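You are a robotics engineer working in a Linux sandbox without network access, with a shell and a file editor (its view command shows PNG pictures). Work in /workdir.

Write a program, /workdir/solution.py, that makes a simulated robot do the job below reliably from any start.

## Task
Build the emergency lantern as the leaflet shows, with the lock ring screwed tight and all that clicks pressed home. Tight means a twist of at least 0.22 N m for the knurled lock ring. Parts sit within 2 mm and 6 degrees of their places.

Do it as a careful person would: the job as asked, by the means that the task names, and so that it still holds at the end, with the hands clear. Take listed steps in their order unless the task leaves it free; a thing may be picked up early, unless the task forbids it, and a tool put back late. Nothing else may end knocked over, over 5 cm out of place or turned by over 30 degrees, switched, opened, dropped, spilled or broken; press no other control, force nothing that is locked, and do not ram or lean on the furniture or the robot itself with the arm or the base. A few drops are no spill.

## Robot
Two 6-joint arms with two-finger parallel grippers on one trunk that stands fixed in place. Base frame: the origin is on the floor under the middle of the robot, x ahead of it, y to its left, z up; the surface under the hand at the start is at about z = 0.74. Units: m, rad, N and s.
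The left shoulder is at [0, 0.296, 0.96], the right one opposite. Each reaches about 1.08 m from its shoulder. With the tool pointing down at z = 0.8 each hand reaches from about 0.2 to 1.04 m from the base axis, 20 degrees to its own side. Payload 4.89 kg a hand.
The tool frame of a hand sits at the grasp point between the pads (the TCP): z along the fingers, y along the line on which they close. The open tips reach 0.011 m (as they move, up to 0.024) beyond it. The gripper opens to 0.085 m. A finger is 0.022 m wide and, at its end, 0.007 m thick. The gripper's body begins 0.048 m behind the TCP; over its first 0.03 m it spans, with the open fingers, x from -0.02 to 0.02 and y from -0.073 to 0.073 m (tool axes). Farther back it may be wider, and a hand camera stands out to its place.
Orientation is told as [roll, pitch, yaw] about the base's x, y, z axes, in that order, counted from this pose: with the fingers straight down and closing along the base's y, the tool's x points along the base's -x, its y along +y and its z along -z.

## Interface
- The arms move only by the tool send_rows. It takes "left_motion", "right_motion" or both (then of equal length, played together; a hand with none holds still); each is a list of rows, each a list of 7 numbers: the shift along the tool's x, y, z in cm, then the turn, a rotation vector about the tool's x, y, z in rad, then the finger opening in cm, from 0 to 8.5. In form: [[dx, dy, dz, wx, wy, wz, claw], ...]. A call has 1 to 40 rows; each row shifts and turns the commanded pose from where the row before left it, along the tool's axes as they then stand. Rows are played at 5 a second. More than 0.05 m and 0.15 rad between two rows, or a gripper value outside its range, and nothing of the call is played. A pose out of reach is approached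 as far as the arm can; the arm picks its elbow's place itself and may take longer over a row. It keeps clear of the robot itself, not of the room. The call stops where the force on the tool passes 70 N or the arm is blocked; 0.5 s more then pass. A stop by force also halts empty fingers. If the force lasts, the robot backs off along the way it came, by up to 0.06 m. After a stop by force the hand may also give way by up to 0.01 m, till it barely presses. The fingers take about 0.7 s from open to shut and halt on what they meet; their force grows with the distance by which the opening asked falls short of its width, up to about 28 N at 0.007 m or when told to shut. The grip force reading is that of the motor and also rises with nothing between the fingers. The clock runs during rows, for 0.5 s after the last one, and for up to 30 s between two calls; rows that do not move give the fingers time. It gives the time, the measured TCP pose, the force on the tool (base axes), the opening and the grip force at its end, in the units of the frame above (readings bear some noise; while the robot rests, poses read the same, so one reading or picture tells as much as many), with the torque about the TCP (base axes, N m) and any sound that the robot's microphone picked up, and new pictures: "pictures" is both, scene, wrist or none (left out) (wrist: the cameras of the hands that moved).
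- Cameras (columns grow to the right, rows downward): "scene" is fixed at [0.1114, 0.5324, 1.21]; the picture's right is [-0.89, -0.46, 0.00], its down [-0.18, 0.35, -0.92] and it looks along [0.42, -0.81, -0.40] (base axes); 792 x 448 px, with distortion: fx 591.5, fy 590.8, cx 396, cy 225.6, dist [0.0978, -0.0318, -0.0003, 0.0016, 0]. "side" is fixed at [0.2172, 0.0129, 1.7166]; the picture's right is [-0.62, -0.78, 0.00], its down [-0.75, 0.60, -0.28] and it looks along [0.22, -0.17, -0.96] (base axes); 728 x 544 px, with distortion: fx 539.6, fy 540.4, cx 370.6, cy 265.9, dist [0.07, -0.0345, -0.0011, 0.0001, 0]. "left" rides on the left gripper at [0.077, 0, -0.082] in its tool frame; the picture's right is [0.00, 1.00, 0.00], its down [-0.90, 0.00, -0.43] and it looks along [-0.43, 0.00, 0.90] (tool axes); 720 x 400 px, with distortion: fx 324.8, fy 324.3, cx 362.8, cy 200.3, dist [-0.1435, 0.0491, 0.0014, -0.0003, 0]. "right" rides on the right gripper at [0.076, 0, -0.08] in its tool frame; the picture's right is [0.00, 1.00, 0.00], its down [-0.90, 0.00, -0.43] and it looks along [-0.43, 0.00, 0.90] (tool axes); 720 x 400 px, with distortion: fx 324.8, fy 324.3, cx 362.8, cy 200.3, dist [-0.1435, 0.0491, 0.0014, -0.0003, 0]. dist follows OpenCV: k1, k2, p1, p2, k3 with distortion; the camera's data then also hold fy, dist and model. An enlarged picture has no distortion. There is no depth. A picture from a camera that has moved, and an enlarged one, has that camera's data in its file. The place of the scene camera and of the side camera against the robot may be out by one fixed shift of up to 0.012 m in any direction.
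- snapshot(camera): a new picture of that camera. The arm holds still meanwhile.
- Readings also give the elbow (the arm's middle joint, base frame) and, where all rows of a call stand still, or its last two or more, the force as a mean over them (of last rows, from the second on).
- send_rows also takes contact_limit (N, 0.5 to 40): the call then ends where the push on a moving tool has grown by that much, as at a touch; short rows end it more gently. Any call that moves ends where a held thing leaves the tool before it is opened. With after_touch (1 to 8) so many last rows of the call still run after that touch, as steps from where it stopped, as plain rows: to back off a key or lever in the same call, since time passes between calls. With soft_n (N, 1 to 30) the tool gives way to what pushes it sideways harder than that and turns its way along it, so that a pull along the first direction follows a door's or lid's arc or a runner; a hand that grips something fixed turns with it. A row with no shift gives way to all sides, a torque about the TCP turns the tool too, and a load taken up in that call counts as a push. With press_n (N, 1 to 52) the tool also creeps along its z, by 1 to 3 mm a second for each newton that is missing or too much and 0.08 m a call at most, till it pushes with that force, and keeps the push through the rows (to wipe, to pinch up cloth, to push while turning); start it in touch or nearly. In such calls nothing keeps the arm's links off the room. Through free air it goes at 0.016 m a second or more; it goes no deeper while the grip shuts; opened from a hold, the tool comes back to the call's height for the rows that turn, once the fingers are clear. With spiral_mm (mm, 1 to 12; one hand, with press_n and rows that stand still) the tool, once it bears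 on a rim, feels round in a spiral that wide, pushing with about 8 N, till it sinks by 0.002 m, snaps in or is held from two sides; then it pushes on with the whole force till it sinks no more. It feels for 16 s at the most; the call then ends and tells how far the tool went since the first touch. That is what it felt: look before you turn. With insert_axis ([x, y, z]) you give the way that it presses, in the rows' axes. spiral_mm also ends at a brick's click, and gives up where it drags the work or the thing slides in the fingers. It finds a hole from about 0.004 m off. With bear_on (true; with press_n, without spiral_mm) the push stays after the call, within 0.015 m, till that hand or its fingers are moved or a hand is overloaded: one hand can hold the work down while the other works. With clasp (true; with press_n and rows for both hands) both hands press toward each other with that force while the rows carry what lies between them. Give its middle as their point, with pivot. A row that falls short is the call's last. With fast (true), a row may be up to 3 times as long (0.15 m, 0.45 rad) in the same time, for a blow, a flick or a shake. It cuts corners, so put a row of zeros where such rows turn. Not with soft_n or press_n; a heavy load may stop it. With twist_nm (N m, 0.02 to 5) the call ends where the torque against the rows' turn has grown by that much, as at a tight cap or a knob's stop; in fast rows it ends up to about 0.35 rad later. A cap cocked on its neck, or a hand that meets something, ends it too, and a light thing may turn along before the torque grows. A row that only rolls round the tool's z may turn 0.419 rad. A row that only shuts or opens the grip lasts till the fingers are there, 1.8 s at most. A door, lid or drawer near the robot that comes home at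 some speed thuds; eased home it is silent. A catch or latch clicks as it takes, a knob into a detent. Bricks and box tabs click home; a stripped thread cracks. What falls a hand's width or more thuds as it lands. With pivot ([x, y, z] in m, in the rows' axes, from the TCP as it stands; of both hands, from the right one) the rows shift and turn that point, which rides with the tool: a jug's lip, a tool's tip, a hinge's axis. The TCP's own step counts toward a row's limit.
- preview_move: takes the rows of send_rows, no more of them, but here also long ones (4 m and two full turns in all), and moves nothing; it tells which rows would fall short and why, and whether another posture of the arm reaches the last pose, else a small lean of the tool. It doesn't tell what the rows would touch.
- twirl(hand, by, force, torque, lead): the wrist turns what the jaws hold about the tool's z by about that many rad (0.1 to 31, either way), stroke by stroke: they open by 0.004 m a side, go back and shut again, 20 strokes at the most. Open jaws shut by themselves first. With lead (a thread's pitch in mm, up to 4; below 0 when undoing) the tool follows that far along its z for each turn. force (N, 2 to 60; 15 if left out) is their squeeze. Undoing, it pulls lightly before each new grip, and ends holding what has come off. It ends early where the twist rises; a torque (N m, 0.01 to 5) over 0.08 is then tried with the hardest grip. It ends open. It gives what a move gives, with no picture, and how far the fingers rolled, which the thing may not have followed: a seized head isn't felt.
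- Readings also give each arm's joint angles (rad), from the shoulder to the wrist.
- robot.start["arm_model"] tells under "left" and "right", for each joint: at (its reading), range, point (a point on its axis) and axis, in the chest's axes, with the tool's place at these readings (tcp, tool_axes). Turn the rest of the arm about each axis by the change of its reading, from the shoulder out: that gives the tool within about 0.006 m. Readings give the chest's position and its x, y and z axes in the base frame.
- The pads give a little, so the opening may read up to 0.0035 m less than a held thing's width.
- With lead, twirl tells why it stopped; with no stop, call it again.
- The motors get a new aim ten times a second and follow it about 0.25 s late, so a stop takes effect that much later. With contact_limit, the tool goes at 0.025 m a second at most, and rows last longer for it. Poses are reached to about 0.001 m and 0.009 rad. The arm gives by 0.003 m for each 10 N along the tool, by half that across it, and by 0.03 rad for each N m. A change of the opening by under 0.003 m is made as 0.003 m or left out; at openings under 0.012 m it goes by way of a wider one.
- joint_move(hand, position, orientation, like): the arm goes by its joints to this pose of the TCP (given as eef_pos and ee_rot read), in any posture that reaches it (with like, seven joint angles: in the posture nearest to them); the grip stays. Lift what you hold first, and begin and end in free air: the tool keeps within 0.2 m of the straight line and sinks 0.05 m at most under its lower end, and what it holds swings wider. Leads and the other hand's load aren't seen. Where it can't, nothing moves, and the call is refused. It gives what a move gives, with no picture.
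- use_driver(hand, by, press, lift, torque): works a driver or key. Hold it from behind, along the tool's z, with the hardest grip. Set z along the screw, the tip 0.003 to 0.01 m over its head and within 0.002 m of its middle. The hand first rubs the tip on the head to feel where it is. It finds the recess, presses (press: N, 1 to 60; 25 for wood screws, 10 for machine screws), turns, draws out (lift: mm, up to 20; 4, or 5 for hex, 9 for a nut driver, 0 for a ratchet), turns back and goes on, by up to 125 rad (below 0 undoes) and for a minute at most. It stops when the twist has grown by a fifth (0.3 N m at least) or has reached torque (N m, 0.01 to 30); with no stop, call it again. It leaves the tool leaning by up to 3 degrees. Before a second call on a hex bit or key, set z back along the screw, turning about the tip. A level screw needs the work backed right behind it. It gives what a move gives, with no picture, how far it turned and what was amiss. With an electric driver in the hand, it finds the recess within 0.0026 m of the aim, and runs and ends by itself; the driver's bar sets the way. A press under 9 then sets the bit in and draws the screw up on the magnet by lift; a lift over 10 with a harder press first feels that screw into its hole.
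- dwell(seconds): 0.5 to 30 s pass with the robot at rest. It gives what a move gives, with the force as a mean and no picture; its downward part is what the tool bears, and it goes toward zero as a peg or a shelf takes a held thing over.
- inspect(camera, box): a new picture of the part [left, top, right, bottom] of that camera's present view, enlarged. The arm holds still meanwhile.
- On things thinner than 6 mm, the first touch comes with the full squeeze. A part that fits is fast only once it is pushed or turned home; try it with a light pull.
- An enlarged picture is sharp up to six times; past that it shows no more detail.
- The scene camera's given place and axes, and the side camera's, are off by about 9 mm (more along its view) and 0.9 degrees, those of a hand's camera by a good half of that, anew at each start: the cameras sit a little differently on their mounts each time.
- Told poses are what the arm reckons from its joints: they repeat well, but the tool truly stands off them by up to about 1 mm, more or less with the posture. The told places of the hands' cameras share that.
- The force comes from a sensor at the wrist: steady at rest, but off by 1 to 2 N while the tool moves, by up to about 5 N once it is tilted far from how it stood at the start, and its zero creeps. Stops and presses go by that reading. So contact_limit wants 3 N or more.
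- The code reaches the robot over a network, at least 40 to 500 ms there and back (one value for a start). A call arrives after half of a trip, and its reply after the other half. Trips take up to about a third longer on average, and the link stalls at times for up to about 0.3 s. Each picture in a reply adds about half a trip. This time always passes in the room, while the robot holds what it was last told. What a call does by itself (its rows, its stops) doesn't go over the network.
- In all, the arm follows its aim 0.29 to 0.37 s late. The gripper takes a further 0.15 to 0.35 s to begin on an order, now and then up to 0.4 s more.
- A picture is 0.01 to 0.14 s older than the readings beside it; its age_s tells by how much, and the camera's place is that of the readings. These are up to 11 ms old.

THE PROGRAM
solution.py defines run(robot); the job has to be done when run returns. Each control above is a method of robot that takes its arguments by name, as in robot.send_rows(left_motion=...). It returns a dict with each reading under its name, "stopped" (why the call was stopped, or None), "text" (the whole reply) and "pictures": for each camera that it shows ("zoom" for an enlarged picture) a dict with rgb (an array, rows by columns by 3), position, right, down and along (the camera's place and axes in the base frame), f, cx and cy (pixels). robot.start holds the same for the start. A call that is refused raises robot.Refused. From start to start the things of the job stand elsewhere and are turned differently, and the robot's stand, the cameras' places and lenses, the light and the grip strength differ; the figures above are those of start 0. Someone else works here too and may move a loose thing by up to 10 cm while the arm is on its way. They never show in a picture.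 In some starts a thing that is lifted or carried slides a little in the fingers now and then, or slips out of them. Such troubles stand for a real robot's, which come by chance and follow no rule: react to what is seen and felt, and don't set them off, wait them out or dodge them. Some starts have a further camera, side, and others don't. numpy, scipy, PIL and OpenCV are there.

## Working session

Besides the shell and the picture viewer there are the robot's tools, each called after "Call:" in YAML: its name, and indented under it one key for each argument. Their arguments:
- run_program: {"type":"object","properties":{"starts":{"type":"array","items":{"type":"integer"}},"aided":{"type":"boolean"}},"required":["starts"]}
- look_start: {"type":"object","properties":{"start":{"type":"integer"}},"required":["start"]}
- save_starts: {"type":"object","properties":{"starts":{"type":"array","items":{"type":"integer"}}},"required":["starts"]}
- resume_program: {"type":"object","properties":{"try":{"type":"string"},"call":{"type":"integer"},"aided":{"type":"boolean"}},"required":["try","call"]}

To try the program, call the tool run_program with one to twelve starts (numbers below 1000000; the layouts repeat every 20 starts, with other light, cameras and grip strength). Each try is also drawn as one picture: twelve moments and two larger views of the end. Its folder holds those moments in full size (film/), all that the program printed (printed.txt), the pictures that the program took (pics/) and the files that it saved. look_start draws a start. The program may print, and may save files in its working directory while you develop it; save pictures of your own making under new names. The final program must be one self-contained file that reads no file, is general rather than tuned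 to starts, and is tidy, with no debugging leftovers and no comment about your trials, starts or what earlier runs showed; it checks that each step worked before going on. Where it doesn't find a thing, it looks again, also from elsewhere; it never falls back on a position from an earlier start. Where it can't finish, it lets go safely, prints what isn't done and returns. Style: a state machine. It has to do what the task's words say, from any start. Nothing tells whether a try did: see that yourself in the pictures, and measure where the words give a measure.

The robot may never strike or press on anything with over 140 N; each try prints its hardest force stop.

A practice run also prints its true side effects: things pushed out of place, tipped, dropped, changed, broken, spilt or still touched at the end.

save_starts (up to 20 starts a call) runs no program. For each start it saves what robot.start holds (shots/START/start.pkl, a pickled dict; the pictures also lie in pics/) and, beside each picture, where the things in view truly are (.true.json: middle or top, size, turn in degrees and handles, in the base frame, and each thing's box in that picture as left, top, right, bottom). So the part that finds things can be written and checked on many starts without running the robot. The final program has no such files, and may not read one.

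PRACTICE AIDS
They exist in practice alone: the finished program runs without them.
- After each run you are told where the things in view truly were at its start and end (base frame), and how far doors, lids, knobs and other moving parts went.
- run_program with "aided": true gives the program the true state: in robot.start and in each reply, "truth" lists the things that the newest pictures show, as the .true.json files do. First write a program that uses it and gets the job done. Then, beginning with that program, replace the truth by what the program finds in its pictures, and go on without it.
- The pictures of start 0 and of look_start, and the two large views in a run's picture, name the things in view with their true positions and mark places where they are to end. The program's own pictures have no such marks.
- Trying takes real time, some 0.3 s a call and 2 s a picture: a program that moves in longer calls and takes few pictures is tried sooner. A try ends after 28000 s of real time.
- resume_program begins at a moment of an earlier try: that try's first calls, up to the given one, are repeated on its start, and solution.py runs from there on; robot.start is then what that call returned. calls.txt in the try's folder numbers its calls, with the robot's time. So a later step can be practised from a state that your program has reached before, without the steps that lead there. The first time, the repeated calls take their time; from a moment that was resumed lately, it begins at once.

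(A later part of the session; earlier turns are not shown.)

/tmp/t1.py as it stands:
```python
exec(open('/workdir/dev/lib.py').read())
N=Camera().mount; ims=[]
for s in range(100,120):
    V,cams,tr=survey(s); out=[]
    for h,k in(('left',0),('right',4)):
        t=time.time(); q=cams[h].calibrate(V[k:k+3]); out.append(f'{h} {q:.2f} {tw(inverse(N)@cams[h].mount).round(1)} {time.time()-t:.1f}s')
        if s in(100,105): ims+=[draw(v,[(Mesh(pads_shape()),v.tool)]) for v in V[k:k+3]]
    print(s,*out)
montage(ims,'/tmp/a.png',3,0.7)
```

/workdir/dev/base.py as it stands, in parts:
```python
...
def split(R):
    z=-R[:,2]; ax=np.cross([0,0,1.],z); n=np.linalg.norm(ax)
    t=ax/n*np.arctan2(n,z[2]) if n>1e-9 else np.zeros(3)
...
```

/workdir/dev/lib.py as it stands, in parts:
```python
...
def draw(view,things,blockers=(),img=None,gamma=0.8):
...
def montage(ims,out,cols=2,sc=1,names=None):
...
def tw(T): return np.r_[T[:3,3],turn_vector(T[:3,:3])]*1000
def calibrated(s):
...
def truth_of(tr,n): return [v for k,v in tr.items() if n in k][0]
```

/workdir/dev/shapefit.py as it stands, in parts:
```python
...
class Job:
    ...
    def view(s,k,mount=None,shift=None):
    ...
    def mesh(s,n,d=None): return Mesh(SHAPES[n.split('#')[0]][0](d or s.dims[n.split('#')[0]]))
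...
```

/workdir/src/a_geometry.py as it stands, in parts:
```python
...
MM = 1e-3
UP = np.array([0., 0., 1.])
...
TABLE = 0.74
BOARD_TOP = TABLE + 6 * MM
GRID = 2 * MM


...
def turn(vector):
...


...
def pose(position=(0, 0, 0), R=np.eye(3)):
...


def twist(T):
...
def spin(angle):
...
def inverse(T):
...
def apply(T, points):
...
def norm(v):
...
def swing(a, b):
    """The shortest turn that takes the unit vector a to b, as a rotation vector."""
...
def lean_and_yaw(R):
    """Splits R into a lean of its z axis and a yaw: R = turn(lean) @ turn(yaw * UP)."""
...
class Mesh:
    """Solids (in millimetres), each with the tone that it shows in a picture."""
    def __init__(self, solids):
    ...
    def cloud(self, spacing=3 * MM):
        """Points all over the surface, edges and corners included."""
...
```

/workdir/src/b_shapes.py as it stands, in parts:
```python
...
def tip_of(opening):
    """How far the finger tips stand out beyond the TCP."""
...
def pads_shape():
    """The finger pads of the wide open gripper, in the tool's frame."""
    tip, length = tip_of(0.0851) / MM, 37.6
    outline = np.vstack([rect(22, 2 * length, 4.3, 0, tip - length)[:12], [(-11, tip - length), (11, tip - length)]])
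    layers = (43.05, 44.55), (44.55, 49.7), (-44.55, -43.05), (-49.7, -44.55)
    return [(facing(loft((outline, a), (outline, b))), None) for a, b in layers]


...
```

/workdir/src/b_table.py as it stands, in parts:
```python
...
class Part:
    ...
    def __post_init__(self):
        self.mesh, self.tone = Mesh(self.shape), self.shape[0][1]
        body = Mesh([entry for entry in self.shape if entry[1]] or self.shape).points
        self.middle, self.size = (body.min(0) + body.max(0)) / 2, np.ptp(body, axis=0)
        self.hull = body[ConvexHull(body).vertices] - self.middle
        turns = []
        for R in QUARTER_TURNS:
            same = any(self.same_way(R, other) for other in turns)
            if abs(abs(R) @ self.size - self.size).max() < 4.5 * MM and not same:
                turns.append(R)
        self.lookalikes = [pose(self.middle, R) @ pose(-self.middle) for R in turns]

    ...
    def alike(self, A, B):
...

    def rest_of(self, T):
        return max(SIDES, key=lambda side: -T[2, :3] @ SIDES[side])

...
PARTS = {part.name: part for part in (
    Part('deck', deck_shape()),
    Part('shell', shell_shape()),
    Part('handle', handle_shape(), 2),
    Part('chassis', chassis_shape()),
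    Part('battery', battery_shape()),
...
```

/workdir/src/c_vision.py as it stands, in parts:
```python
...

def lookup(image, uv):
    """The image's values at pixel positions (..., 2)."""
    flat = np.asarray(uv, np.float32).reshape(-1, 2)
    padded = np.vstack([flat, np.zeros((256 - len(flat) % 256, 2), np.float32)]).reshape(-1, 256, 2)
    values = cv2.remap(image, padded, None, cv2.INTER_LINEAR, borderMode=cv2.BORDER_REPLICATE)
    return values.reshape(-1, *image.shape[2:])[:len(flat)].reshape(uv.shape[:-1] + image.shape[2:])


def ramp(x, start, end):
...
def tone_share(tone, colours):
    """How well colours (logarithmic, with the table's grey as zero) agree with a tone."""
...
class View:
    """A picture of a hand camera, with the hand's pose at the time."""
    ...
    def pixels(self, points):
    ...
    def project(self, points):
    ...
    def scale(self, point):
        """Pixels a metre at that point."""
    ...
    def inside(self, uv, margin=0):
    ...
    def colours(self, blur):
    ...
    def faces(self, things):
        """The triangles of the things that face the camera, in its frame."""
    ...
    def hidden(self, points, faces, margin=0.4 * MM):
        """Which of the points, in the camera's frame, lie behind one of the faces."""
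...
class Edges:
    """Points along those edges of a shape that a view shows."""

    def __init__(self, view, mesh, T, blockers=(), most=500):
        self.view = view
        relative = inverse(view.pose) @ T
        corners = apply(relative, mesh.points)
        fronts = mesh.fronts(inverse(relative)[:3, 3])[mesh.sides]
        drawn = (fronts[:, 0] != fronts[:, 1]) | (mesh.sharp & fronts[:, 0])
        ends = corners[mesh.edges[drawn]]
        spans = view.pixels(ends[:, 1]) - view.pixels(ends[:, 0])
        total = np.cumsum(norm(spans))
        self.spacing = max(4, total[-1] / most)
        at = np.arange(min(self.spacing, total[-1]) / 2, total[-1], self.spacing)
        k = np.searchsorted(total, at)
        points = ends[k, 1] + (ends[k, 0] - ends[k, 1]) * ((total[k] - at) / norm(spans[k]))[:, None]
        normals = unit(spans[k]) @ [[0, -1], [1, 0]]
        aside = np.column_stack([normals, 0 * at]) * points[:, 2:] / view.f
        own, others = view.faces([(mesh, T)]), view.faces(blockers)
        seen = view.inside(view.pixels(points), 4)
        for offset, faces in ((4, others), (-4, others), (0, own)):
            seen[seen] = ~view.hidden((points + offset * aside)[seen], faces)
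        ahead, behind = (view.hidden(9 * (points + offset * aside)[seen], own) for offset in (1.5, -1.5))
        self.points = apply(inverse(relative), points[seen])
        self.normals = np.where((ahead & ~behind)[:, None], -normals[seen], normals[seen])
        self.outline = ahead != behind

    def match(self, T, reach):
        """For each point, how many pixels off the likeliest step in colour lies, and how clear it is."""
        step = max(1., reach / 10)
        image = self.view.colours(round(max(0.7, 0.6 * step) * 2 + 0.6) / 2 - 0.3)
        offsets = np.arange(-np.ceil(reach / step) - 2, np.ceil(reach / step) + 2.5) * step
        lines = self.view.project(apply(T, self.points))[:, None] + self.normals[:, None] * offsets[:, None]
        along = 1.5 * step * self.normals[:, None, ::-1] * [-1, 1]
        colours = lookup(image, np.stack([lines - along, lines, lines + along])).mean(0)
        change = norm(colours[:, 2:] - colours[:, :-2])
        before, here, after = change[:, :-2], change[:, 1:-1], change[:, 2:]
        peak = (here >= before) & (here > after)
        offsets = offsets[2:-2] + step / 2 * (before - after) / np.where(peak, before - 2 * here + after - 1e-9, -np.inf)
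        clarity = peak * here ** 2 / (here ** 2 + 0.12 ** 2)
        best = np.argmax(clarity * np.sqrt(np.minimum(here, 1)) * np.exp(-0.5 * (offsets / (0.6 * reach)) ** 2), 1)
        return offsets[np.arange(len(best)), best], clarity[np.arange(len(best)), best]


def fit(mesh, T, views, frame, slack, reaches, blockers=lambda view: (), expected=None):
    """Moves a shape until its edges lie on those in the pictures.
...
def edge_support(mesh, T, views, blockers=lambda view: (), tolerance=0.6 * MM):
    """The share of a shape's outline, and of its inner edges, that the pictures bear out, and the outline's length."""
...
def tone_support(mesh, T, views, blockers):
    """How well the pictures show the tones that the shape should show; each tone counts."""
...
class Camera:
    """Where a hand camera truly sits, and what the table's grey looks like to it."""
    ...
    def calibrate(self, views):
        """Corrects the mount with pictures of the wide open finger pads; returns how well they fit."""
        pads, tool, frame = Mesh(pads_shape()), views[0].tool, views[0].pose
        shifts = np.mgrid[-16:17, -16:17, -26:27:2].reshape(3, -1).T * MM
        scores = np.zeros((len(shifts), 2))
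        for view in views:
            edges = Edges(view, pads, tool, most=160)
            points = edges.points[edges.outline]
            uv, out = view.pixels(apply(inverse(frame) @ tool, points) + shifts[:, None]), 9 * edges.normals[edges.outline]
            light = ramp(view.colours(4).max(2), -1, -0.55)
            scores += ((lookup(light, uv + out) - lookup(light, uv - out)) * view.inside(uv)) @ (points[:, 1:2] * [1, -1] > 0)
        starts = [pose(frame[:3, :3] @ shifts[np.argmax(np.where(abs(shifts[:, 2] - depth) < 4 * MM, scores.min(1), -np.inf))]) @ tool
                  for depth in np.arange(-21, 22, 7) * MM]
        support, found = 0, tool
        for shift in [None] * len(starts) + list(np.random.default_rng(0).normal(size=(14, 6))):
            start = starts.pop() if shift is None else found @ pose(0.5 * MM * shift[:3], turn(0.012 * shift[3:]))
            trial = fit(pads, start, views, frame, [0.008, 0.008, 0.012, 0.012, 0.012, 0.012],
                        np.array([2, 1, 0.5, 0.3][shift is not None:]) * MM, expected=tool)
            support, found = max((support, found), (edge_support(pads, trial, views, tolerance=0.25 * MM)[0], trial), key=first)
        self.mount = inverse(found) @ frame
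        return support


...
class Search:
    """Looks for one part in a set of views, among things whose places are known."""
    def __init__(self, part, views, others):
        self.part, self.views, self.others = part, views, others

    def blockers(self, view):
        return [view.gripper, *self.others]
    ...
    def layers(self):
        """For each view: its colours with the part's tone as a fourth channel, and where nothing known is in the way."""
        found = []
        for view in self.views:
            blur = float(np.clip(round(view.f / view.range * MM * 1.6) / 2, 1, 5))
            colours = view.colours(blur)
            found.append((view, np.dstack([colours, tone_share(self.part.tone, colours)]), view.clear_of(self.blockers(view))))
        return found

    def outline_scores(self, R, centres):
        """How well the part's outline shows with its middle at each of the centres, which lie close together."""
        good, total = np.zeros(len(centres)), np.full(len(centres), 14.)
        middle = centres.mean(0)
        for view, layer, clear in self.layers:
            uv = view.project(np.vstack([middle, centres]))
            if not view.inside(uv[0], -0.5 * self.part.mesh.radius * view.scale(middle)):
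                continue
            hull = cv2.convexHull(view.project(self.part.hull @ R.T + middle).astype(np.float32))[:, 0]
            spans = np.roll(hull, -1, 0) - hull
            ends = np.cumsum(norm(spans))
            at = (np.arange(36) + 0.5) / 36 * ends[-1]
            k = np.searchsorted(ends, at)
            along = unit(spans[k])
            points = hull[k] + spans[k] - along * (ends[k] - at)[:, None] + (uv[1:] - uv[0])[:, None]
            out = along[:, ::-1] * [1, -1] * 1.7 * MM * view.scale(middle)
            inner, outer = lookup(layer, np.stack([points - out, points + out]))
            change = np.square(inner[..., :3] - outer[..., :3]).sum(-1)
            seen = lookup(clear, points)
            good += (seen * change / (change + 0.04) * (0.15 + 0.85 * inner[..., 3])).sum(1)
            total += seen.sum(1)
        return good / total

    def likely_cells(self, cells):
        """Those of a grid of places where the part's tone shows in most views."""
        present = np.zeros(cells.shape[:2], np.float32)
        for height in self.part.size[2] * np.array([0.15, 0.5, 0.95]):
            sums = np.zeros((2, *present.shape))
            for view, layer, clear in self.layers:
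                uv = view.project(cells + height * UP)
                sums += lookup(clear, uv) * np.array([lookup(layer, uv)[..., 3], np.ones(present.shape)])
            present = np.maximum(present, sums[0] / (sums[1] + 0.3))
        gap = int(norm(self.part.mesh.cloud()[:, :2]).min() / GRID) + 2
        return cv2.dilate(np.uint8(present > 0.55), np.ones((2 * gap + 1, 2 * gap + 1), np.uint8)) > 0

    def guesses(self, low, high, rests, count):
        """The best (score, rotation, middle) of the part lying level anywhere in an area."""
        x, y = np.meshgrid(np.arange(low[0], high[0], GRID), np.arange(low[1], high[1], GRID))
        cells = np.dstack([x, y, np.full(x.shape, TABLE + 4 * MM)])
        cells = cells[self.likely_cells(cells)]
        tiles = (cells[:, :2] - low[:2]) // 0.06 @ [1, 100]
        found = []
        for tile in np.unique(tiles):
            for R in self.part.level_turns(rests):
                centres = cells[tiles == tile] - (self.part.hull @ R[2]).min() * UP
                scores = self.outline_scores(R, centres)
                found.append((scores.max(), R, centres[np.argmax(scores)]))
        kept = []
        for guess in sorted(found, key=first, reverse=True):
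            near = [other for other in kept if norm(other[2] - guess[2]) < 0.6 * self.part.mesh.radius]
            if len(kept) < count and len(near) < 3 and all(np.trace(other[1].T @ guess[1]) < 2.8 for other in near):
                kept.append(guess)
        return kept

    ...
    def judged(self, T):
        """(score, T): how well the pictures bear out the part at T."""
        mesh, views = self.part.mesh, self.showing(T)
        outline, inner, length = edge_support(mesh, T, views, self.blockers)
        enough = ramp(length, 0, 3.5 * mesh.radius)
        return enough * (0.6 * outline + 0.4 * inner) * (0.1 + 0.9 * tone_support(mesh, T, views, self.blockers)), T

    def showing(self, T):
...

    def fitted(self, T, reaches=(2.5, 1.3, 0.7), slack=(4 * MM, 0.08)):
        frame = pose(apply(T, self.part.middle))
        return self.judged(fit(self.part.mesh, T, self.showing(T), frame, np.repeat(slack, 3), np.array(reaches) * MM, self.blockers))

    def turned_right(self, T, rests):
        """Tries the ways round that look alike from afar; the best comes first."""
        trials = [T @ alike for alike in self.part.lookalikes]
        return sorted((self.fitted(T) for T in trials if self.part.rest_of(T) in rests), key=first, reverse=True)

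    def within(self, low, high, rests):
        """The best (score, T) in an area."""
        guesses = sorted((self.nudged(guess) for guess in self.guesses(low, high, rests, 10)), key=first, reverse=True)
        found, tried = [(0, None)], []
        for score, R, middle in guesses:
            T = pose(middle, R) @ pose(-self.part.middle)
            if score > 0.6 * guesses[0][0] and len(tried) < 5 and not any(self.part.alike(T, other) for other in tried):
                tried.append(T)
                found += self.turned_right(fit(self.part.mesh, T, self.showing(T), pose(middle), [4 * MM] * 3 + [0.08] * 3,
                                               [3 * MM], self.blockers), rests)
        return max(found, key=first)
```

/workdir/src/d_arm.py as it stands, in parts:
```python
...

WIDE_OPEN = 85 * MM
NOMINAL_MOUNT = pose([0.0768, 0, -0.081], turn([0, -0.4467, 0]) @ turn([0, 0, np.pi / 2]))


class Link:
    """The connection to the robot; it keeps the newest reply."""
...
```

```bash
cd /workdir && sed -i "s/^def truth_of(tr,n): return .*/def truth_of(tr,n): return [v for k,v in tr.items() if n in k.split() or ' ' in n and n in k][0]/" dev/lib.py && cat >> dev/lib.py <<'E'
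def crops(V,part,T,others=(),n=3,px=260,extra=None):
    out=[]; c=apply(T,part.mesh.middle)
    for v in V:
        uv=v.project(c)
        if v.inside(uv,10) and len(out)<n and not v.hidden(apply(inverse(v.pose),c)[None],v.faces([v.gripper]))[0]:
            r=part.mesh.radius*v.scale(c)*1.25; k=px/(2*r)
            w=View(cv2.warpAffine(v.rgb,np.array([[k,0,px/2-k*uv[0]],[0,k,px/2-k*uv[1]]]),(px,px),flags=cv2.INTER_CUBIC),v.f*k,(v.centre-uv)*k+px/2,v.tool,.085,v.camera)
            w.gripper=v.gripper; out.append(draw(w,[(part.mesh,T)],[v.gripper,*others],gamma=.7))
    return out+[np.zeros((px,px,3),np.uint8)]*(n-len(out))
def truth_pose(tr,n):
    t=truth_of(tr,n); T=pose(t['centre'])@spin(np.radians(t['yaw']))@pose(-PARTS[n].mesh.middle)
    if n=='deck': T[2,3]=t['foot_top_z'][1]-.0272
    return T
def detail(S,T):
    m=S.part.mesh; vs=S.showing(T); return np.round([*edge_support(m,T,vs,S.blockers),tone_support(m,T,vs,S.blockers)],2)
E
cat > /tmp/t5.py <<'E'
exec(open('/workdir/dev/lib.py').read())
ims=[]
for a in sys.argv[1:]:
    s,n=a.split(':'); s=int(s); V,cams,tr=calibrated(s); found=pickle.load(open(f'/tmp/found{s}.pkl','rb')); p=PARTS[n]
    names=list(found); others=[(PARTS[o].mesh,found[o]) for o in names[:names.index(n)]]
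    S=Search(p,V[8:],others); sc,T=S.fitted(truth_pose(tr,n))
    print(a,'found',round(S.judged(found[n])[0],2),detail(S,found[n]),'true',round(sc,2),detail(S,T))
    ims+=crops(V[8:],p,found[n],others,px=240)+crops(V[8:],p,T,others,px=240)
montage(ims,'/tmp/a.png',6)
E
python /tmp/t5.py 100:card 101:jack 100:reflector 101:reflector 100:knob
```

```text
100:card found 0.3 [0.6  0.49 0.97 0.49] true 0.56 [0.69 0.71 0.95 0.79]
101:jack found 0.59 [0.76 0.61 0.44 0.82] true 0.62 [0.85 0.72 0.52 0.75]
100:reflector found 0.33 [0.33 0.4  0.12 0.9 ] true 0.47 [0.59 0.42 0.87 0.9 ]
101:reflector found 0.58 [0.72 0.52 0.08 0.9 ] true 0.53 [0.63 0.52 0.88 0.9 ]
100:knob found 0.65 [0.75 0.64 0.2  0.91] true 0.59 [0.74 0.56 0.2  0.87]
```

View /tmp/a.png

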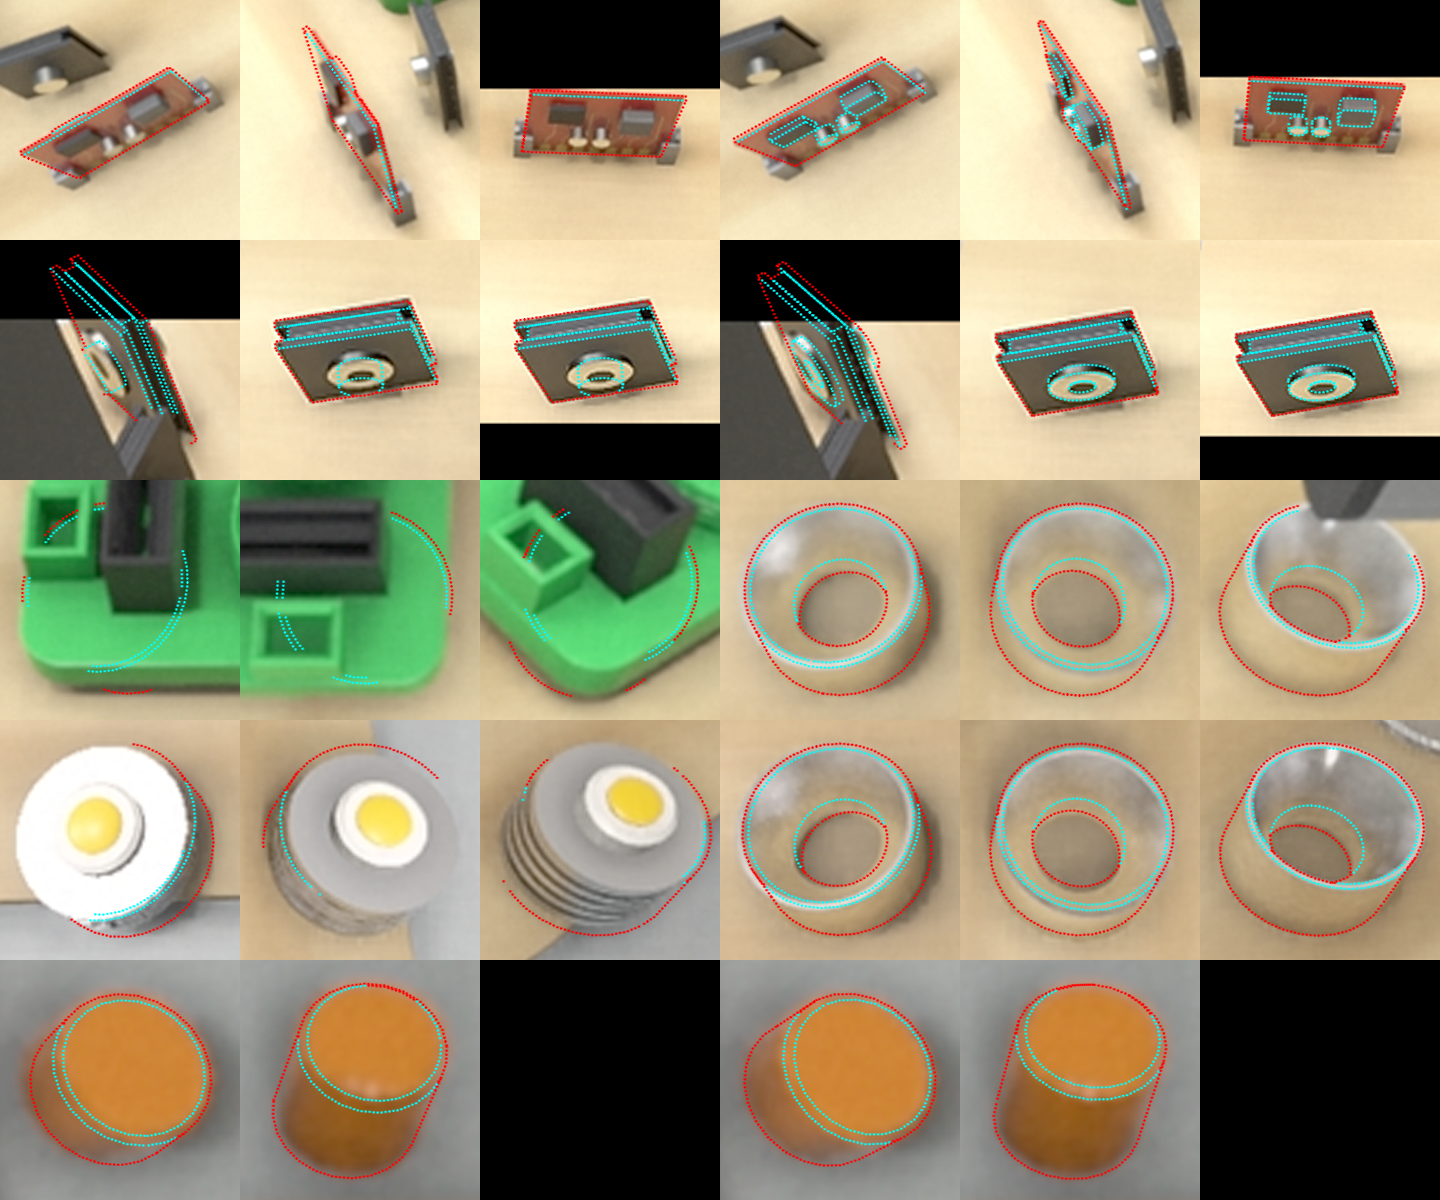

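```bash
cd /workdir && python - <<'E'
p='src/b_table.py'; s=open(p).read()
s=s.replace('''        self.middle, self.size = (body.min(0) + body.max(0)) / 2, np.ptp(body, axis=0)
        self.hull = body[ConvexHull(body).vertices] - self.middle
''','''        self.size = np.ptp(body, axis=0)
        self.middle = self.size[2] / 2 * UP
        hull = ConvexHull(body)
        self.hull, self.planes = body[hull.vertices] - self.middle, hull.equations
''')
s=s.replace('''    def rest_of(self, T):''','''    def overlaps(self, T, things):
        """Whether one of the things reaches well into the part."""
        for mesh, other in things:
            points = apply(inverse(T) @ other, mesh.cloud())
            points = points[norm(points - self.middle) < self.mesh.radius]
            if ((points @ self.planes[:, :3].T + self.planes[:, 3]).max(1) < -3.5 * MM).sum() > 3:
                return True
        return False

    def rest_of(self, T):''')
open(p,'w').write(s)
p='src/c_vision.py'; s=open(p).read()
s=s.replace("if score > 0.6 * guesses[0][0] and len(tried) < 5 and not any(self.part.alike(T, other) for other in tried):",
"if len(tried) < 5 and score > found[-1][0] * 0.6 and not any(self.part.alike(T, other) for other in tried):")
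s=s.replace('''                found += self.turned_right(fit(self.part.mesh, T, self.showing(T), pose(middle), [4 * MM] * 3 + [0.08] * 3,
                                               [3 * MM], self.blockers), rests)
        return max(found, key=first)
''','''                T = fit(self.part.mesh, T, self.showing(T), pose(middle), [4 * MM] * 3 + [0.08] * 3, [3 * MM], self.blockers)
                if not self.part.overlaps(T, self.others):
                    found = sorted(found + self.turned_right(T, rests), key=first)
        return found[-1]
''')
s=s.replace("ramp(length, 0, 3.5 * mesh.radius)","ramp(length, 0, 5 * mesh.radius)")
open(p,'w').write(s)
E
cat > /tmp/t6.py <<'E'
exec(open('/workdir/dev/lib.py').read())
# world-only correction of the mounts
res=[]
for s in map(int,sys.argv[1:]):
    V,cams,tr=calibrated(s)
    names=[n for n in('deck','shell','chassis','battery','dome','ring','diode','jack','rocker') if truth_of(tr,n)['tilt']==0]
    P={n:truth_pose(tr,n) for n in names}
    for n in names: P[n][2,3]=.746 if P[n][2,3]>.743 else .74
    if 'deck' in P: P['deck'][2,3]=truth_pose(tr,'deck')[2,3]
    m0={h:c.mount.copy() for h,c in cams.items()}; H_=list(cams)
    for reach in(3,2,1.3,.8,.8):
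        N=12+6*len(names); sig=np.array([.003]*3+[.01]*3+[.003]*3+[.01]*3+sum([[.01,.01,.003 if n=='deck' else .0003,.002,.002,.05] for n in names],[]))
        H=np.diag(1/sig**2); g=np.zeros(N)
        for j,h in enumerate(H_): g[6*j:6*j+6]=-twist(inverse(m0[h])@cams[h].mount)/sig[:6]**2
        for k,n in enumerate(names):
            T=P[n]; m=PARTS[n].mesh
            if n!='deck': g[12+6*k+2]=((.746 if T[2,3]>.743 else .74)-T[2,3])/.0003**2
            g[12+6*k+3:12+6*k+5]=-lean_and_yaw(T[:3,:3])[0][:2]/.002**2
            for v in V[8:]:
                if not v.inside(v.project(T[:3,3]),-50): continue
                e=Edges(v,m,T,[v.gripper]+[(PARTS[o].mesh,P[o]) for o in names if o!=n])
                if len(e.points)<10: continue
                Pw=apply(T,e.points); Pc=apply(inverse(v.pose),Pw); px=max(2,reach*MM*v.scale(Pw.mean(0)))
                d,q=e.match(T,px); w=q*np.maximum(0,1-(d/px)**2)**2/(.5*px)**2*.3
                a=np.column_stack([e.normals,-(e.normals*Pc[:,:2]).sum(1)/Pc[:,2]])*v.f/Pc[:,2:]; aw=a@v.pose[:3,:3].T
                J=np.zeros((len(d),N)); i=12+6*k; J[:,i:i+3]=aw; J[:,i+3:i+6]=np.cross(Pw-T[:3,3],aw)
                i=6*(v.camera is cams[H_[1]]); J[:,i:i+3]=-a; J[:,i+3:i+6]=-np.cross(Pc,a)
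                H+=J.T@(J*w[:,None]); g+=J.T@(w*d)
        x=np.linalg.solve(H,g)
        for j,h in enumerate(H_): cams[h].mount=cams[h].mount@pose(x[6*j:6*j+3],turn(x[6*j+3:6*j+6]))
        for k,n in enumerate(names): i=12+6*k; P[n]=pose(P[n][:3,3]+x[i:i+3],turn(x[i+3:i+6])@P[n][:3,:3])
    r=[tw(inverse(m0[h])@cams[h].mount) for h in H_]; res+=r; print(s,r[0].round(1),r[1].round(1),'deck z',P['deck'][2,3].round(4) if 'deck' in P else '')
res=np.array(res); print('median',np.median(res,0),'mad',1.5*np.median(abs(res-np.median(res,0)),0))
E
python /tmp/t6.py $(seq 100 109) > /tmp/o1 & python /tmp/t6.py $(seq 110 119) >/tmp/o2; wait; cat /tmp/o1 /tmp/o2
```

```text
100 [ 0.1  0.8 -0.6  2.1 -0.   2. ] [ 0.3  0.6  0.8  0.9 -0.6  1.2] deck z 0.7503
101 [ 0.   0.6 -0.9 -1.   0.4  0.3] [ 0.3  0.7  1.1  0.1 -1.2  1. ] deck z 0.7503
102 [-1.4 -2.5 -1.1 -6.5  3.3 -4.3] [-0.9 -0.7  0.  -3.   2.7 -1.2] deck z 0.7505
103 [-0.   1.1 -1.4  2.8  1.1  2.3] [-0.9  0.4 -0.8 -0.2  2.7  3.1] deck z 0.7508
104 [-1.   1.2 -0.5  1.   2.9 -2.7] [0.1 1.  1.3 1.3 0.4 0.4] deck z 0.7505
105 [ 0.2  0.8 -0.3  1.1 -0.1  0.3] [ 0.1  1.   0.8  0.8 -0.4 -0. ] deck z 0.7512
106 [-0.4  1.1 -0.4  2.4  1.8 -1.6] [ 1.4  0.4  0.8 -1.4 -3.8  1. ] deck z 0.7509
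107 [-1.6  0.7 -0.2  2.9  2.  -0.9] [-1.3  1.  -0.6  2.8  3.5  1.7] deck z 0.75
108 [-0.4  0.4 -0.  -1.6  1.9 -1. ] [-0.4  0.9  1.1  1.3  1.3  0.8] deck z 0.7499
109 [ 1.9  1.4 -0.3  3.5 -4.6  5.2] [-0.6  0.7 -0.7  0.2  2.3  1.3] deck z 0.7507
median [-0.21  0.74 -0.3   0.96  1.2   0.6 ] mad [0.69 0.38 0.64 1.99 2.04 1.9 ]
110 [-0.6 -0.3 -0.  -3.   2.7 -1.7] [-0.2  0.6  1.3  1.3  0.8  0.3] deck z 0.7497
111 [-0.5  1.6 -0.2  2.1  1.5 -0.1] [-0.   0.6  1.2  1.1  0.6 -0.1] deck z 0.7498
112 [ 0.6  0.2  0.3 -1.3  0.   1.4] [ 0.4  1.1  1.1  1.2 -0.7 -1. ] deck z 0.75
113 [-0.   0.5 -0.2  0.3  1.1  0.7] [-0.8  1.   0.9  0.9  2.5  0.7] deck z 0.75
114 [-0.2  2.   1.2  4.   1.   1.9] [ 0.5  0.5  0.9 -0.  -0.3  5.5] deck z 0.7504
115 [-0.5  0.9 -0.2  1.2  0.1  0.6] [-0.1  0.1  0.9 -1.   0.6  0.7] deck z 0.7505
116 [-0.8 -0.2 -0.2 -2.8  1.6 -2.5] [-0.2  1.4  0.1  1.5  1.4 -0.4] deck z 0.7499
117 [-0.3 -1.4  0.5 -5.5  0.6  0.7] [0.1 0.6 1.2 0.7 0.1 0.6] deck z 0.7505
118 [-0.9  1.1 -0.7  1.3  3.   0.7] [ 0.2  0.9  1.   1.2 -1.   1.2] deck z 0.7504
poor calibration 119 left 0.5229800019624923
119 [-0.3 -1.9 -1.2 -6.4  0.3 -1.9] [ 0.7  1.   0.8  0.5 -2.2 -0.5] deck z 0.7505
median [-0.19  0.62  0.65  0.84  0.63  0.61] mad [0.46 0.63 0.8  0.89 1.03 1.01]
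```

```bash
cd /workdir && python - <<'E'
p='src/b_shapes.py'; s=open(p).read()
s=s.replace("[(-11, tip - length), (11, tip - length)]])","[(-11, tip - length), (11, tip - length)]]) - [0.55, 0.1]")
open(p,'w').write(s)
p='src/c_vision.py'; s=open(p).read()
# coarser grid for large parts
s=s.replace("x, y = np.meshgrid(np.arange(low[0], high[0], GRID), np.arange(low[1], high[1], GRID))","x, y = np.meshgrid(np.arange(low[0], high[0], self.grid), np.arange(low[1], high[1], self.grid))")
s=s.replace("min() / GRID) + 2","min() / self.grid) + 2").replace("* [1, -1] * 1.7 * MM * view.scale(middle)","* [1, -1] * 0.85 * self.grid * view.scale(middle)")
s=s.replace("        self.part, self.views, self.others = part, views, others\n","        self.part, self.views, self.others = part, views, others\n        self.grid = 2 * MM if part.mesh.radius < 0.05 else 3 * MM\n")
s=s.replace("[:, :2] - low[:2]) // 0.06 @","[:, :2] - low[:2]) // (30 * self.grid) @").replace("view.f / view.range * MM * 1.6","view.f / view.range * self.grid * 0.8")
open(p,'w').write(s)
p='src/a_geometry.py'; s=open(p).read()
s=s.replace("GRID = 2 * MM\n","")
open(p,'w').write(s)
E
rm /tmp/cal1*.pkl; python /tmp/t4.py $(seq 100 109) > /tmp/o1 & python /tmp/t4.py $(seq 110 119) >/tmp/o2; wait; cat /tmp/o1 /tmp/o2
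```

```text
100 deck:0.66 shel:0.84 hand:0.55(4s) chas:0.67(6s) batt:0.70 card:0.57 dome:0.69 ring:0.72 knob:0.63[BAD e1 t9/0 y153] fuse:0.73 diod:0.56 rela:0.70(5s) rock:0.70 jack:0.59 refl:0.27[BAD e206 t19/0 y4] 41s
101 deck:0.74 shel:0.77(5s) hand:0.61(4s) chas:0.68(5s) batt:0.71 card:0.60 dome:0.72 ring:0.76 knob:0.73 fuse:0.46[BAD e14 t70/90 y5] diod:0.56 rela:0.73(6s) rock:0.58 jack:0.61 refl:0.56 39s
poor calibration 102 left 0.6305396783093287
102 deck:0.79 shel:0.62(5s) hand:0.69(4s) chas:0.75(7s) batt:0.44[BAD e3 t7/0 y0] card:0.59 dome:0.76 ring:0.71 knob:0.76 fuse:0.85 diod:0.65 rela:0.77 rock:0.62 jack:0.49 refl:0.49[BAD e256 t3/16 y57] 42s
103 deck:0.71 shel:0.72(6s) hand:0.62(4s) chas:0.70(6s) batt:0.63 card:0.55 dome:0.70 ring:0.75 knob:0.74 fuse:0.82 diod:0.45[BAD e2 t11/18 y-92] rela:0.69(6s) rock:0.66 jack:0.56(4s) refl:0.56 45s
104 deck:0.75 shel:0.76(5s) hand:0.64 chas:0.68(7s) batt:0.79 card:0.61 dome:0.74 ring:0.78 knob:0.75 fuse:0.85 diod:0.51[BAD e4 t13/15 y167] rela:0.55[BAD e2 t81/110 y0](6s) rock:0.71 jack:0.66 refl:0.58 41s
105 deck:0.68 shel:0.82 hand:0.59(4s) chas:0.70(5s) batt:0.70 card:0.59 dome:0.61 ring:0.64 knob:0.65 fuse:0.64 diod:0.58 rela:0.70(5s) rock:0.57[BAD e5 t4/0 y4] jack:0.59 refl:0.57 38s
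106 deck:0.73 shel:0.79(4s) hand:0.62(5s) chas:0.63(6s) batt:0.62 card:0.51 dome:0.67 ring:0.77 knob:0.67 fuse:0.83 diod:0.56 rela:0.80 rock:0.69 jack:0.50 refl:0.53 38s
107 deck:0.66 shel:0.84 hand:0.53 chas:0.59(6s) batt:0.58 card:0.47[BAD e2 t6/2 y-1] dome:0.70 ring:0.71 knob:0.65 fuse:0.80 diod:0.49 rela:0.64(5s) rock:0.72 jack:0.61 refl:0.47[BAD e3 t5/0 y-72] 37s
108 deck:0.66 shel:0.77(5s) hand:0.58(4s) chas:0.69(6s) batt:0.68 card:0.59 dome:0.73 ring:0.76 knob:0.73 fuse:0.76 diod:0.53 rela:0.70 rock:0.65 jack:0.71 refl:0.53 38s
109 deck:0.63 shel:0.62(4s) hand:0.54 chas:0.51[BAD e1 t8/0 y0](6s) batt:0.65 card:0.50 dome:0.66 ring:0.70 knob:0.68[BAD e2 t6/0 y127] fuse:0.77 diod:0.42 rela:0.70(5s) rock:0.64 jack:0.60 refl:0.62 39s
110 deck:0.50[BAD e4 t8/0 y-0](5s) shel:0.77(5s) hand:0.58(6s) chas:0.66(8s) batt:0.73 card:0.58 dome:0.71 ring:0.74 knob:0.72 fuse:0.85 diod:0.59 rela:0.71(6s) rock:0.73 jack:0.56[BAD e3 t0/0 y180] refl:0.59 45s
111 deck:0.72 shel:0.73(5s) hand:0.59 chas:0.73(7s) batt:0.79 card:0.60 dome:0.72 ring:0.74 knob:0.72 fuse:0.72 diod:0.60 rela:0.72(6s) rock:0.63(4s) jack:0.67(4s) refl:0.56 44s
112 deck:0.71 shel:0.83(5s) hand:0.58(4s) chas:0.65(7s) batt:0.63 card:0.56 dome:0.68 ring:0.73 knob:0.69 fuse:0.74 diod:0.56 rela:0.67(5s) rock:0.72 jack:0.56 refl:0.52 40s
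113 deck:0.75 shel:0.81(4s) hand:0.62(4s) chas:0.77(6s) batt:0.66 card:0.61 dome:0.74 ring:0.78 knob:0.74 fuse:0.49[BAD e17 t61/90 y78] diod:0.64 rela:0.81 rock:0.66 jack:0.61 refl:0.56 37s
114 deck:0.69 shel:0.72(4s) hand:0.63(4s) chas:0.66(6s) batt:0.77 card:0.47 dome:0.66 ring:0.76 knob:0.72 fuse:0.56[BAD e7 t20/0 y1] diod:0.54 rela:0.68(5s) rock:0.82 jack:0.49 refl:0.62 39s
poor calibration 115 right 0.5787095581265645
115 deck:0.70[BAD e9 t1/0 y0] shel:0.62(5s) hand:0.45[BAD e90 t1/0 y83] chas:0.60[BAD e4 t6/0 y-1](6s) batt:0.69 card:0.48 dome:0.68[BAD e6 t1/0 y95] ring:0.78[BAD e6 t8/8 y11] knob:0.72[BAD e6 t2/0 y-46] fuse:0.81[BAD e5 t88/90 y-26] diod:0.51[BAD e4 t12/19 y-141] rela:0.66[BAD e5 t90/90 y1](6s) rock:0.65 jack:0.61 refl:0.55[BAD e7 t11/12 y-4] 40s
116 deck:0.74 shel:0.85 hand:0.61 chas:0.75(5s) batt:0.78 card:0.58 dome:0.72 ring:0.76 knob:0.74 fuse:0.81 diod:0.55 rela:0.73(5s) rock:0.80 jack:0.58(4s) refl:0.58 39s
117 deck:0.69 shel:0.83(5s) hand:0.56(4s) chas:0.69(7s) batt:0.79 card:0.62 dome:0.64 ring:0.69 knob:0.74 fuse:0.73 diod:0.38[BAD e1 t7/18 y147] rela:0.74 rock:0.63 jack:0.55 refl:0.52 38s
118 deck:0.72 shel:0.83(4s) hand:0.60 chas:0.65(5s) batt:0.56[BAD e5 t18/0 y179] card:0.62 dome:0.71 ring:0.75 knob:0.69 fuse:0.76 diod:0.42 rela:0.70(4s) rock:0.67 jack:0.47[BAD e3 t1/0 y-179] refl:0.55[BAD e2 t20/12 y161] 36s
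poor calibration 119 left 0.5889644810245273
119 deck:0.68 shel:0.43[BAD e4 t1/0 y-2](4s) hand:0.54(4s) chas:0.55[BAD e3 t7/0 y1](6s) batt:0.79[BAD e7 t11/12 y-1] card:0.36 dome:0.67 ring:0.70 knob:0.66 fuse:0.52[BAD e7 t10/0 y-8] diod:0.56 rela:0.76[BAD e8 t11/99 y-0](5s) rock:0.71[BAD e6 t2/0 y1] jack:0.63[BAD e7 t13/14 y1] refl:0.48[BAD e1 t11/16 y-50] 37s
```

```bash
cd /workdir && cat > /tmp/t7.py <<'E'
exec(open('/workdir/dev/lib.py').read())
ims=[]
for s,h,k in((102,'left',0),(115,'right',4),(119,'left',0)):
    V,cams,tr=calibrated(s); print(tw(inverse(Camera().mount)@cams[h].mount),cams[h].grey)
    ims+=[draw(v,[(Mesh(pads_shape()),v.tool)]) for v in V[k:k+3]]
montage(ims,'/tmp/a.png',3,.7)
E
python /tmp/t7.py
```

```text
[-3.62  1.84 -9.95 10.7  10.25 -7.69] [200. 205. 194.]
[-6.57  8.73 -9.45 -1.25  6.83 -5.36] [152. 159. 159.]
[ -0.3   -0.29 -17.74   1.01  11.73 -15.27] [192. 193. 187.]
```

View /tmp/a.png

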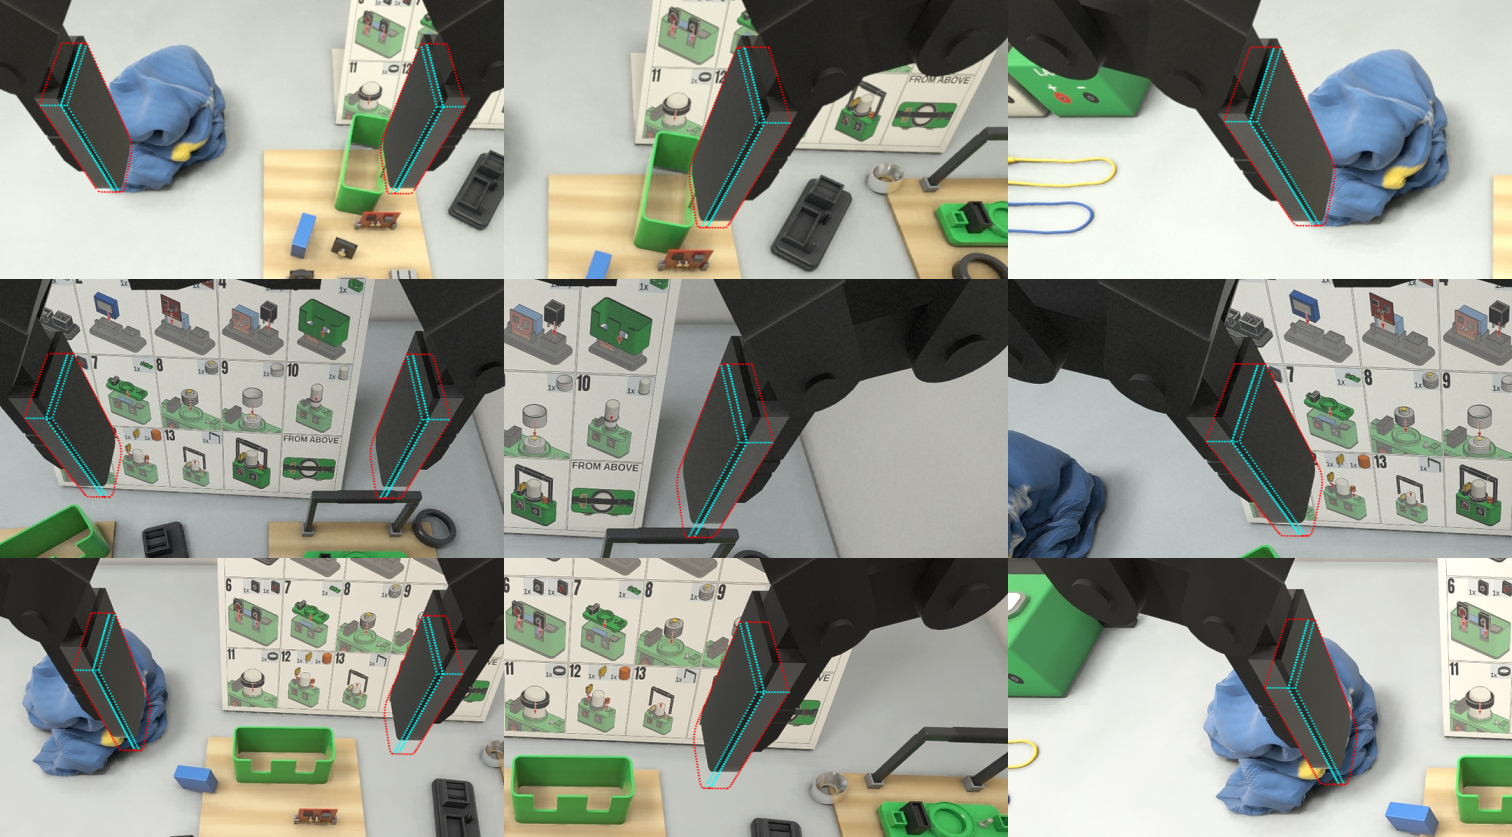

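```bash
cd /workdir && python - <<'E'
p='src/c_vision.py'; s=open(p).read()
old=s[s.index("        scores = np.zeros((len(shifts), 2))"):s.index("        self.mount = inverse(found) @ frame")]
new='''        scores = np.zeros((len(shifts), 4))
        for view in views:
            edges = Edges(view, pads, tool, most=300)
            tip = edges.points[:, 2] > tip_of(WIDE_OPEN) - 3 * MM
            free = edges.outline & (tip | (abs(edges.points[:, 1]) < 44 * MM) & (edges.points[:, 2] > -20 * MM))
            points, groups = edges.points[free], np.eye(4)[(2 * tip + (edges.points[:, 1] > 0))[free]]
            uv, out = view.pixels(apply(inverse(frame) @ tool, points) + shifts[:, None]), 7 * edges.normals[free]
            light = view.colours(4).max(2)
            scores += np.clip(lookup(light, uv + out) - lookup(light, uv - out), -0.5, 0.7) @ (groups / (groups.sum(0) + 1))
        scores = scores.min(1) + scores.mean(1)
        support, found = 0, tool
        slack, reaches = np.repeat([0.01, 0.012], 3), np.array([1.6, 0.9, 0.5, 0.3]) * MM
        for depth in np.arange(-24, 25, 4) * MM:
            shift = shifts[np.argmax(np.where(abs(shifts[:, 2] - depth) < 2.1 * MM, scores, -np.inf))]
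            trial = fit(pads, pose(frame[:3, :3] @ shift) @ tool, views, frame, slack, reaches, expected=tool)
            support, found = max((support, found), (edge_support(pads, trial, views, tolerance=0.25 * MM)[0], trial), key=first)
        for jolt in JOLTS:
            trial = fit(pads, found @ pose(0.5 * MM * jolt[:3], turn(0.012 * jolt[3:])), views, frame, slack, reaches[1:], expected=tool)
            support, found = max((support, found), (edge_support(pads, trial, views, tolerance=0.25 * MM)[0], trial), key=first)
'''
s=s.replace(old,new)
s=s.replace("def lookup(image, uv):","JOLTS = np.random.default_rng(0).normal(size=(12, 6))\n\n\ndef lookup(image, uv):")
# tone-aware matching
s=s.replace("def __init__(self, view, mesh, T, blockers=(), most=500):\n        self.view = view\n","def __init__(self, view, mesh, T, blockers=(), most=400):\n        self.view = view\n")
s=s.replace("        self.outline = ahead != behind\n","""        self.outline = ahead != behind
        self.tone = mesh.tones[0]
        self.toned = self.outline & np.array([tone == self.tone for tone in mesh.tones])[mesh.owner[mesh.sides[drawn, 0][k][seen]]]
""")
s=s.replace("""        best = np.argmax(clarity * np.sqrt(np.minimum(here, 1)) * np.exp""","""        tones = tone_share(self.tone, colours)
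        tones = np.where(self.toned[:, None], 0.5 + 0.5 * tones[:, :-4] - 0.3 * tones[:, 4:], 1)
        best = np.argmax(tones * clarity * np.sqrt(np.minimum(here, 1)) * np.exp""")
s=s.replace("""        return found[-1]
""","""        return self.polished(found[-1], rests) if found[-1][0] else found[-1]
""")
s=s.replace('''    def within(self, low, high, rests):''','''    def levelled(self, T):
        """The part lying level on the table or on a board, about where T has it."""
        R = turn(swing(T[:3, :3] @ SIDES[self.part.rest_of(T)], -UP)) @ T[:3, :3]
        middle = apply(T, self.part.middle)
        return [pose([*middle[:2], height - (self.part.hull @ R[2]).min()], R) @ pose(-self.part.middle) for height in (TABLE, BOARD_TOP)]

    def polished(self, best, rests):
        """Fits again from poses close by, as a fit can catch on the wrong one of two parallel edges."""
        part, angle = self.part, min(0.12, 2.5 * MM / self.part.mesh.radius)
        for jolt in JOLTS[:8]:
            T = best[1] @ pose(part.middle + MM * jolt[:3], turn(angle * jolt[3:])) @ pose(-part.middle)
            best = max(best, self.fitted(T, (1.8, 1, 0.6)), key=first)
        level = [self.fitted(T, (2, 1, 0.6), [4 * MM, 4 * MM, 2 * MM, 0.003, 0.003, 0.08]) for T in self.levelled(best[1])]
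        best = max([best] + [(score + 0.025, T) for score, T in level], key=first)
        return max(best, self.turned_right(best[1], rests)[0], key=first)

    def within(self, low, high, rests):''')
s=s.replace("slack=(4 * MM, 0.08)):","slack=np.repeat([4 * MM, 0.1], 3)):").replace("frame, np.repeat(slack, 3), np.array(reaches)","frame, slack, np.array(reaches)")
s=s.replace("in trials if self.part.rest_of(T) in rests), key","in trials if self.part.rest_of(T) in rests), key")
s=s.replace("return max(best, self.turned_right(best[1], rests)[0], key=first)","return max([best] + self.turned_right(best[1], rests), key=first)")
open(p,'w').write(s)
s=open('src/d_arm.py').read().replace("WIDE_OPEN = 85 * MM\nNOMINAL_MOUNT = pose([0.0768, 0, -0.081], turn([0, -0.4467, 0]) @ turn([0, 0, np.pi / 2]))\n\n\n","")
open('src/d_arm.py','w').write(s)
s=open('src/a_geometry.py').read().replace("BOARD_TOP = TABLE + 6 * MM\n","BOARD_TOP = TABLE + 6 * MM\nWIDE_OPEN = 85 * MM\n")
open('src/a_geometry.py','w').write(s)
E
python /tmp/t1.py | awk '{print $1,$3,$0}' | sed 's/\[[^]]*\]//g' | awk '{printf "%s %s %s %s | ", $1,$2,$8,$9}'; echo
rm /tmp/cal1*.pkl; python /tmp/t4.py $(seq 100 109) > /tmp/o1 & python /tmp/t4.py $(seq 110 119) >/tmp/o2; wait; cat /tmp/o1 /tmp/o2 | python -c "
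import sys,re
for l in sys.stdin: print(l[:3],*re.findall(r'\w+:[\d.]+\[BAD[^]]*\]|poor.*|\w+:0\.[0-4]\d(?!\[)',l),l.split()[-1])"
```

```text
100 0.89 0.83 1.5s | 101 0.81 0.93 1.4s | 102 0.79 0.86 1.3s | 103 0.82 0.86 1.3s | 104 0.89 0.85 1.4s | 105 0.92 0.83 1.3s | 106 0.91 0.77 1.7s | 107 0.85 0.79 1.3s | 108 0.84 0.89 1.2s | 109 0.81 0.85 1.4s | 110 0.87 0.77 1.2s | 111 0.77 0.87 1.8s | 112 0.78 0.88 1.3s | 113 0.86 0.84 1.3s | 114 0.78 0.83 1.2s | 115 0.90 0.82 1.2s | 116 0.78 0.85 1.2s | 117 0.83 0.81 1.3s | 118 0.84 0.90 1.2s | 119 0.77 0.87 1.2s | 
Still running in the background as job /tmp/bash_jobs.1000/05d36707f6e6 (pid 2868).
```

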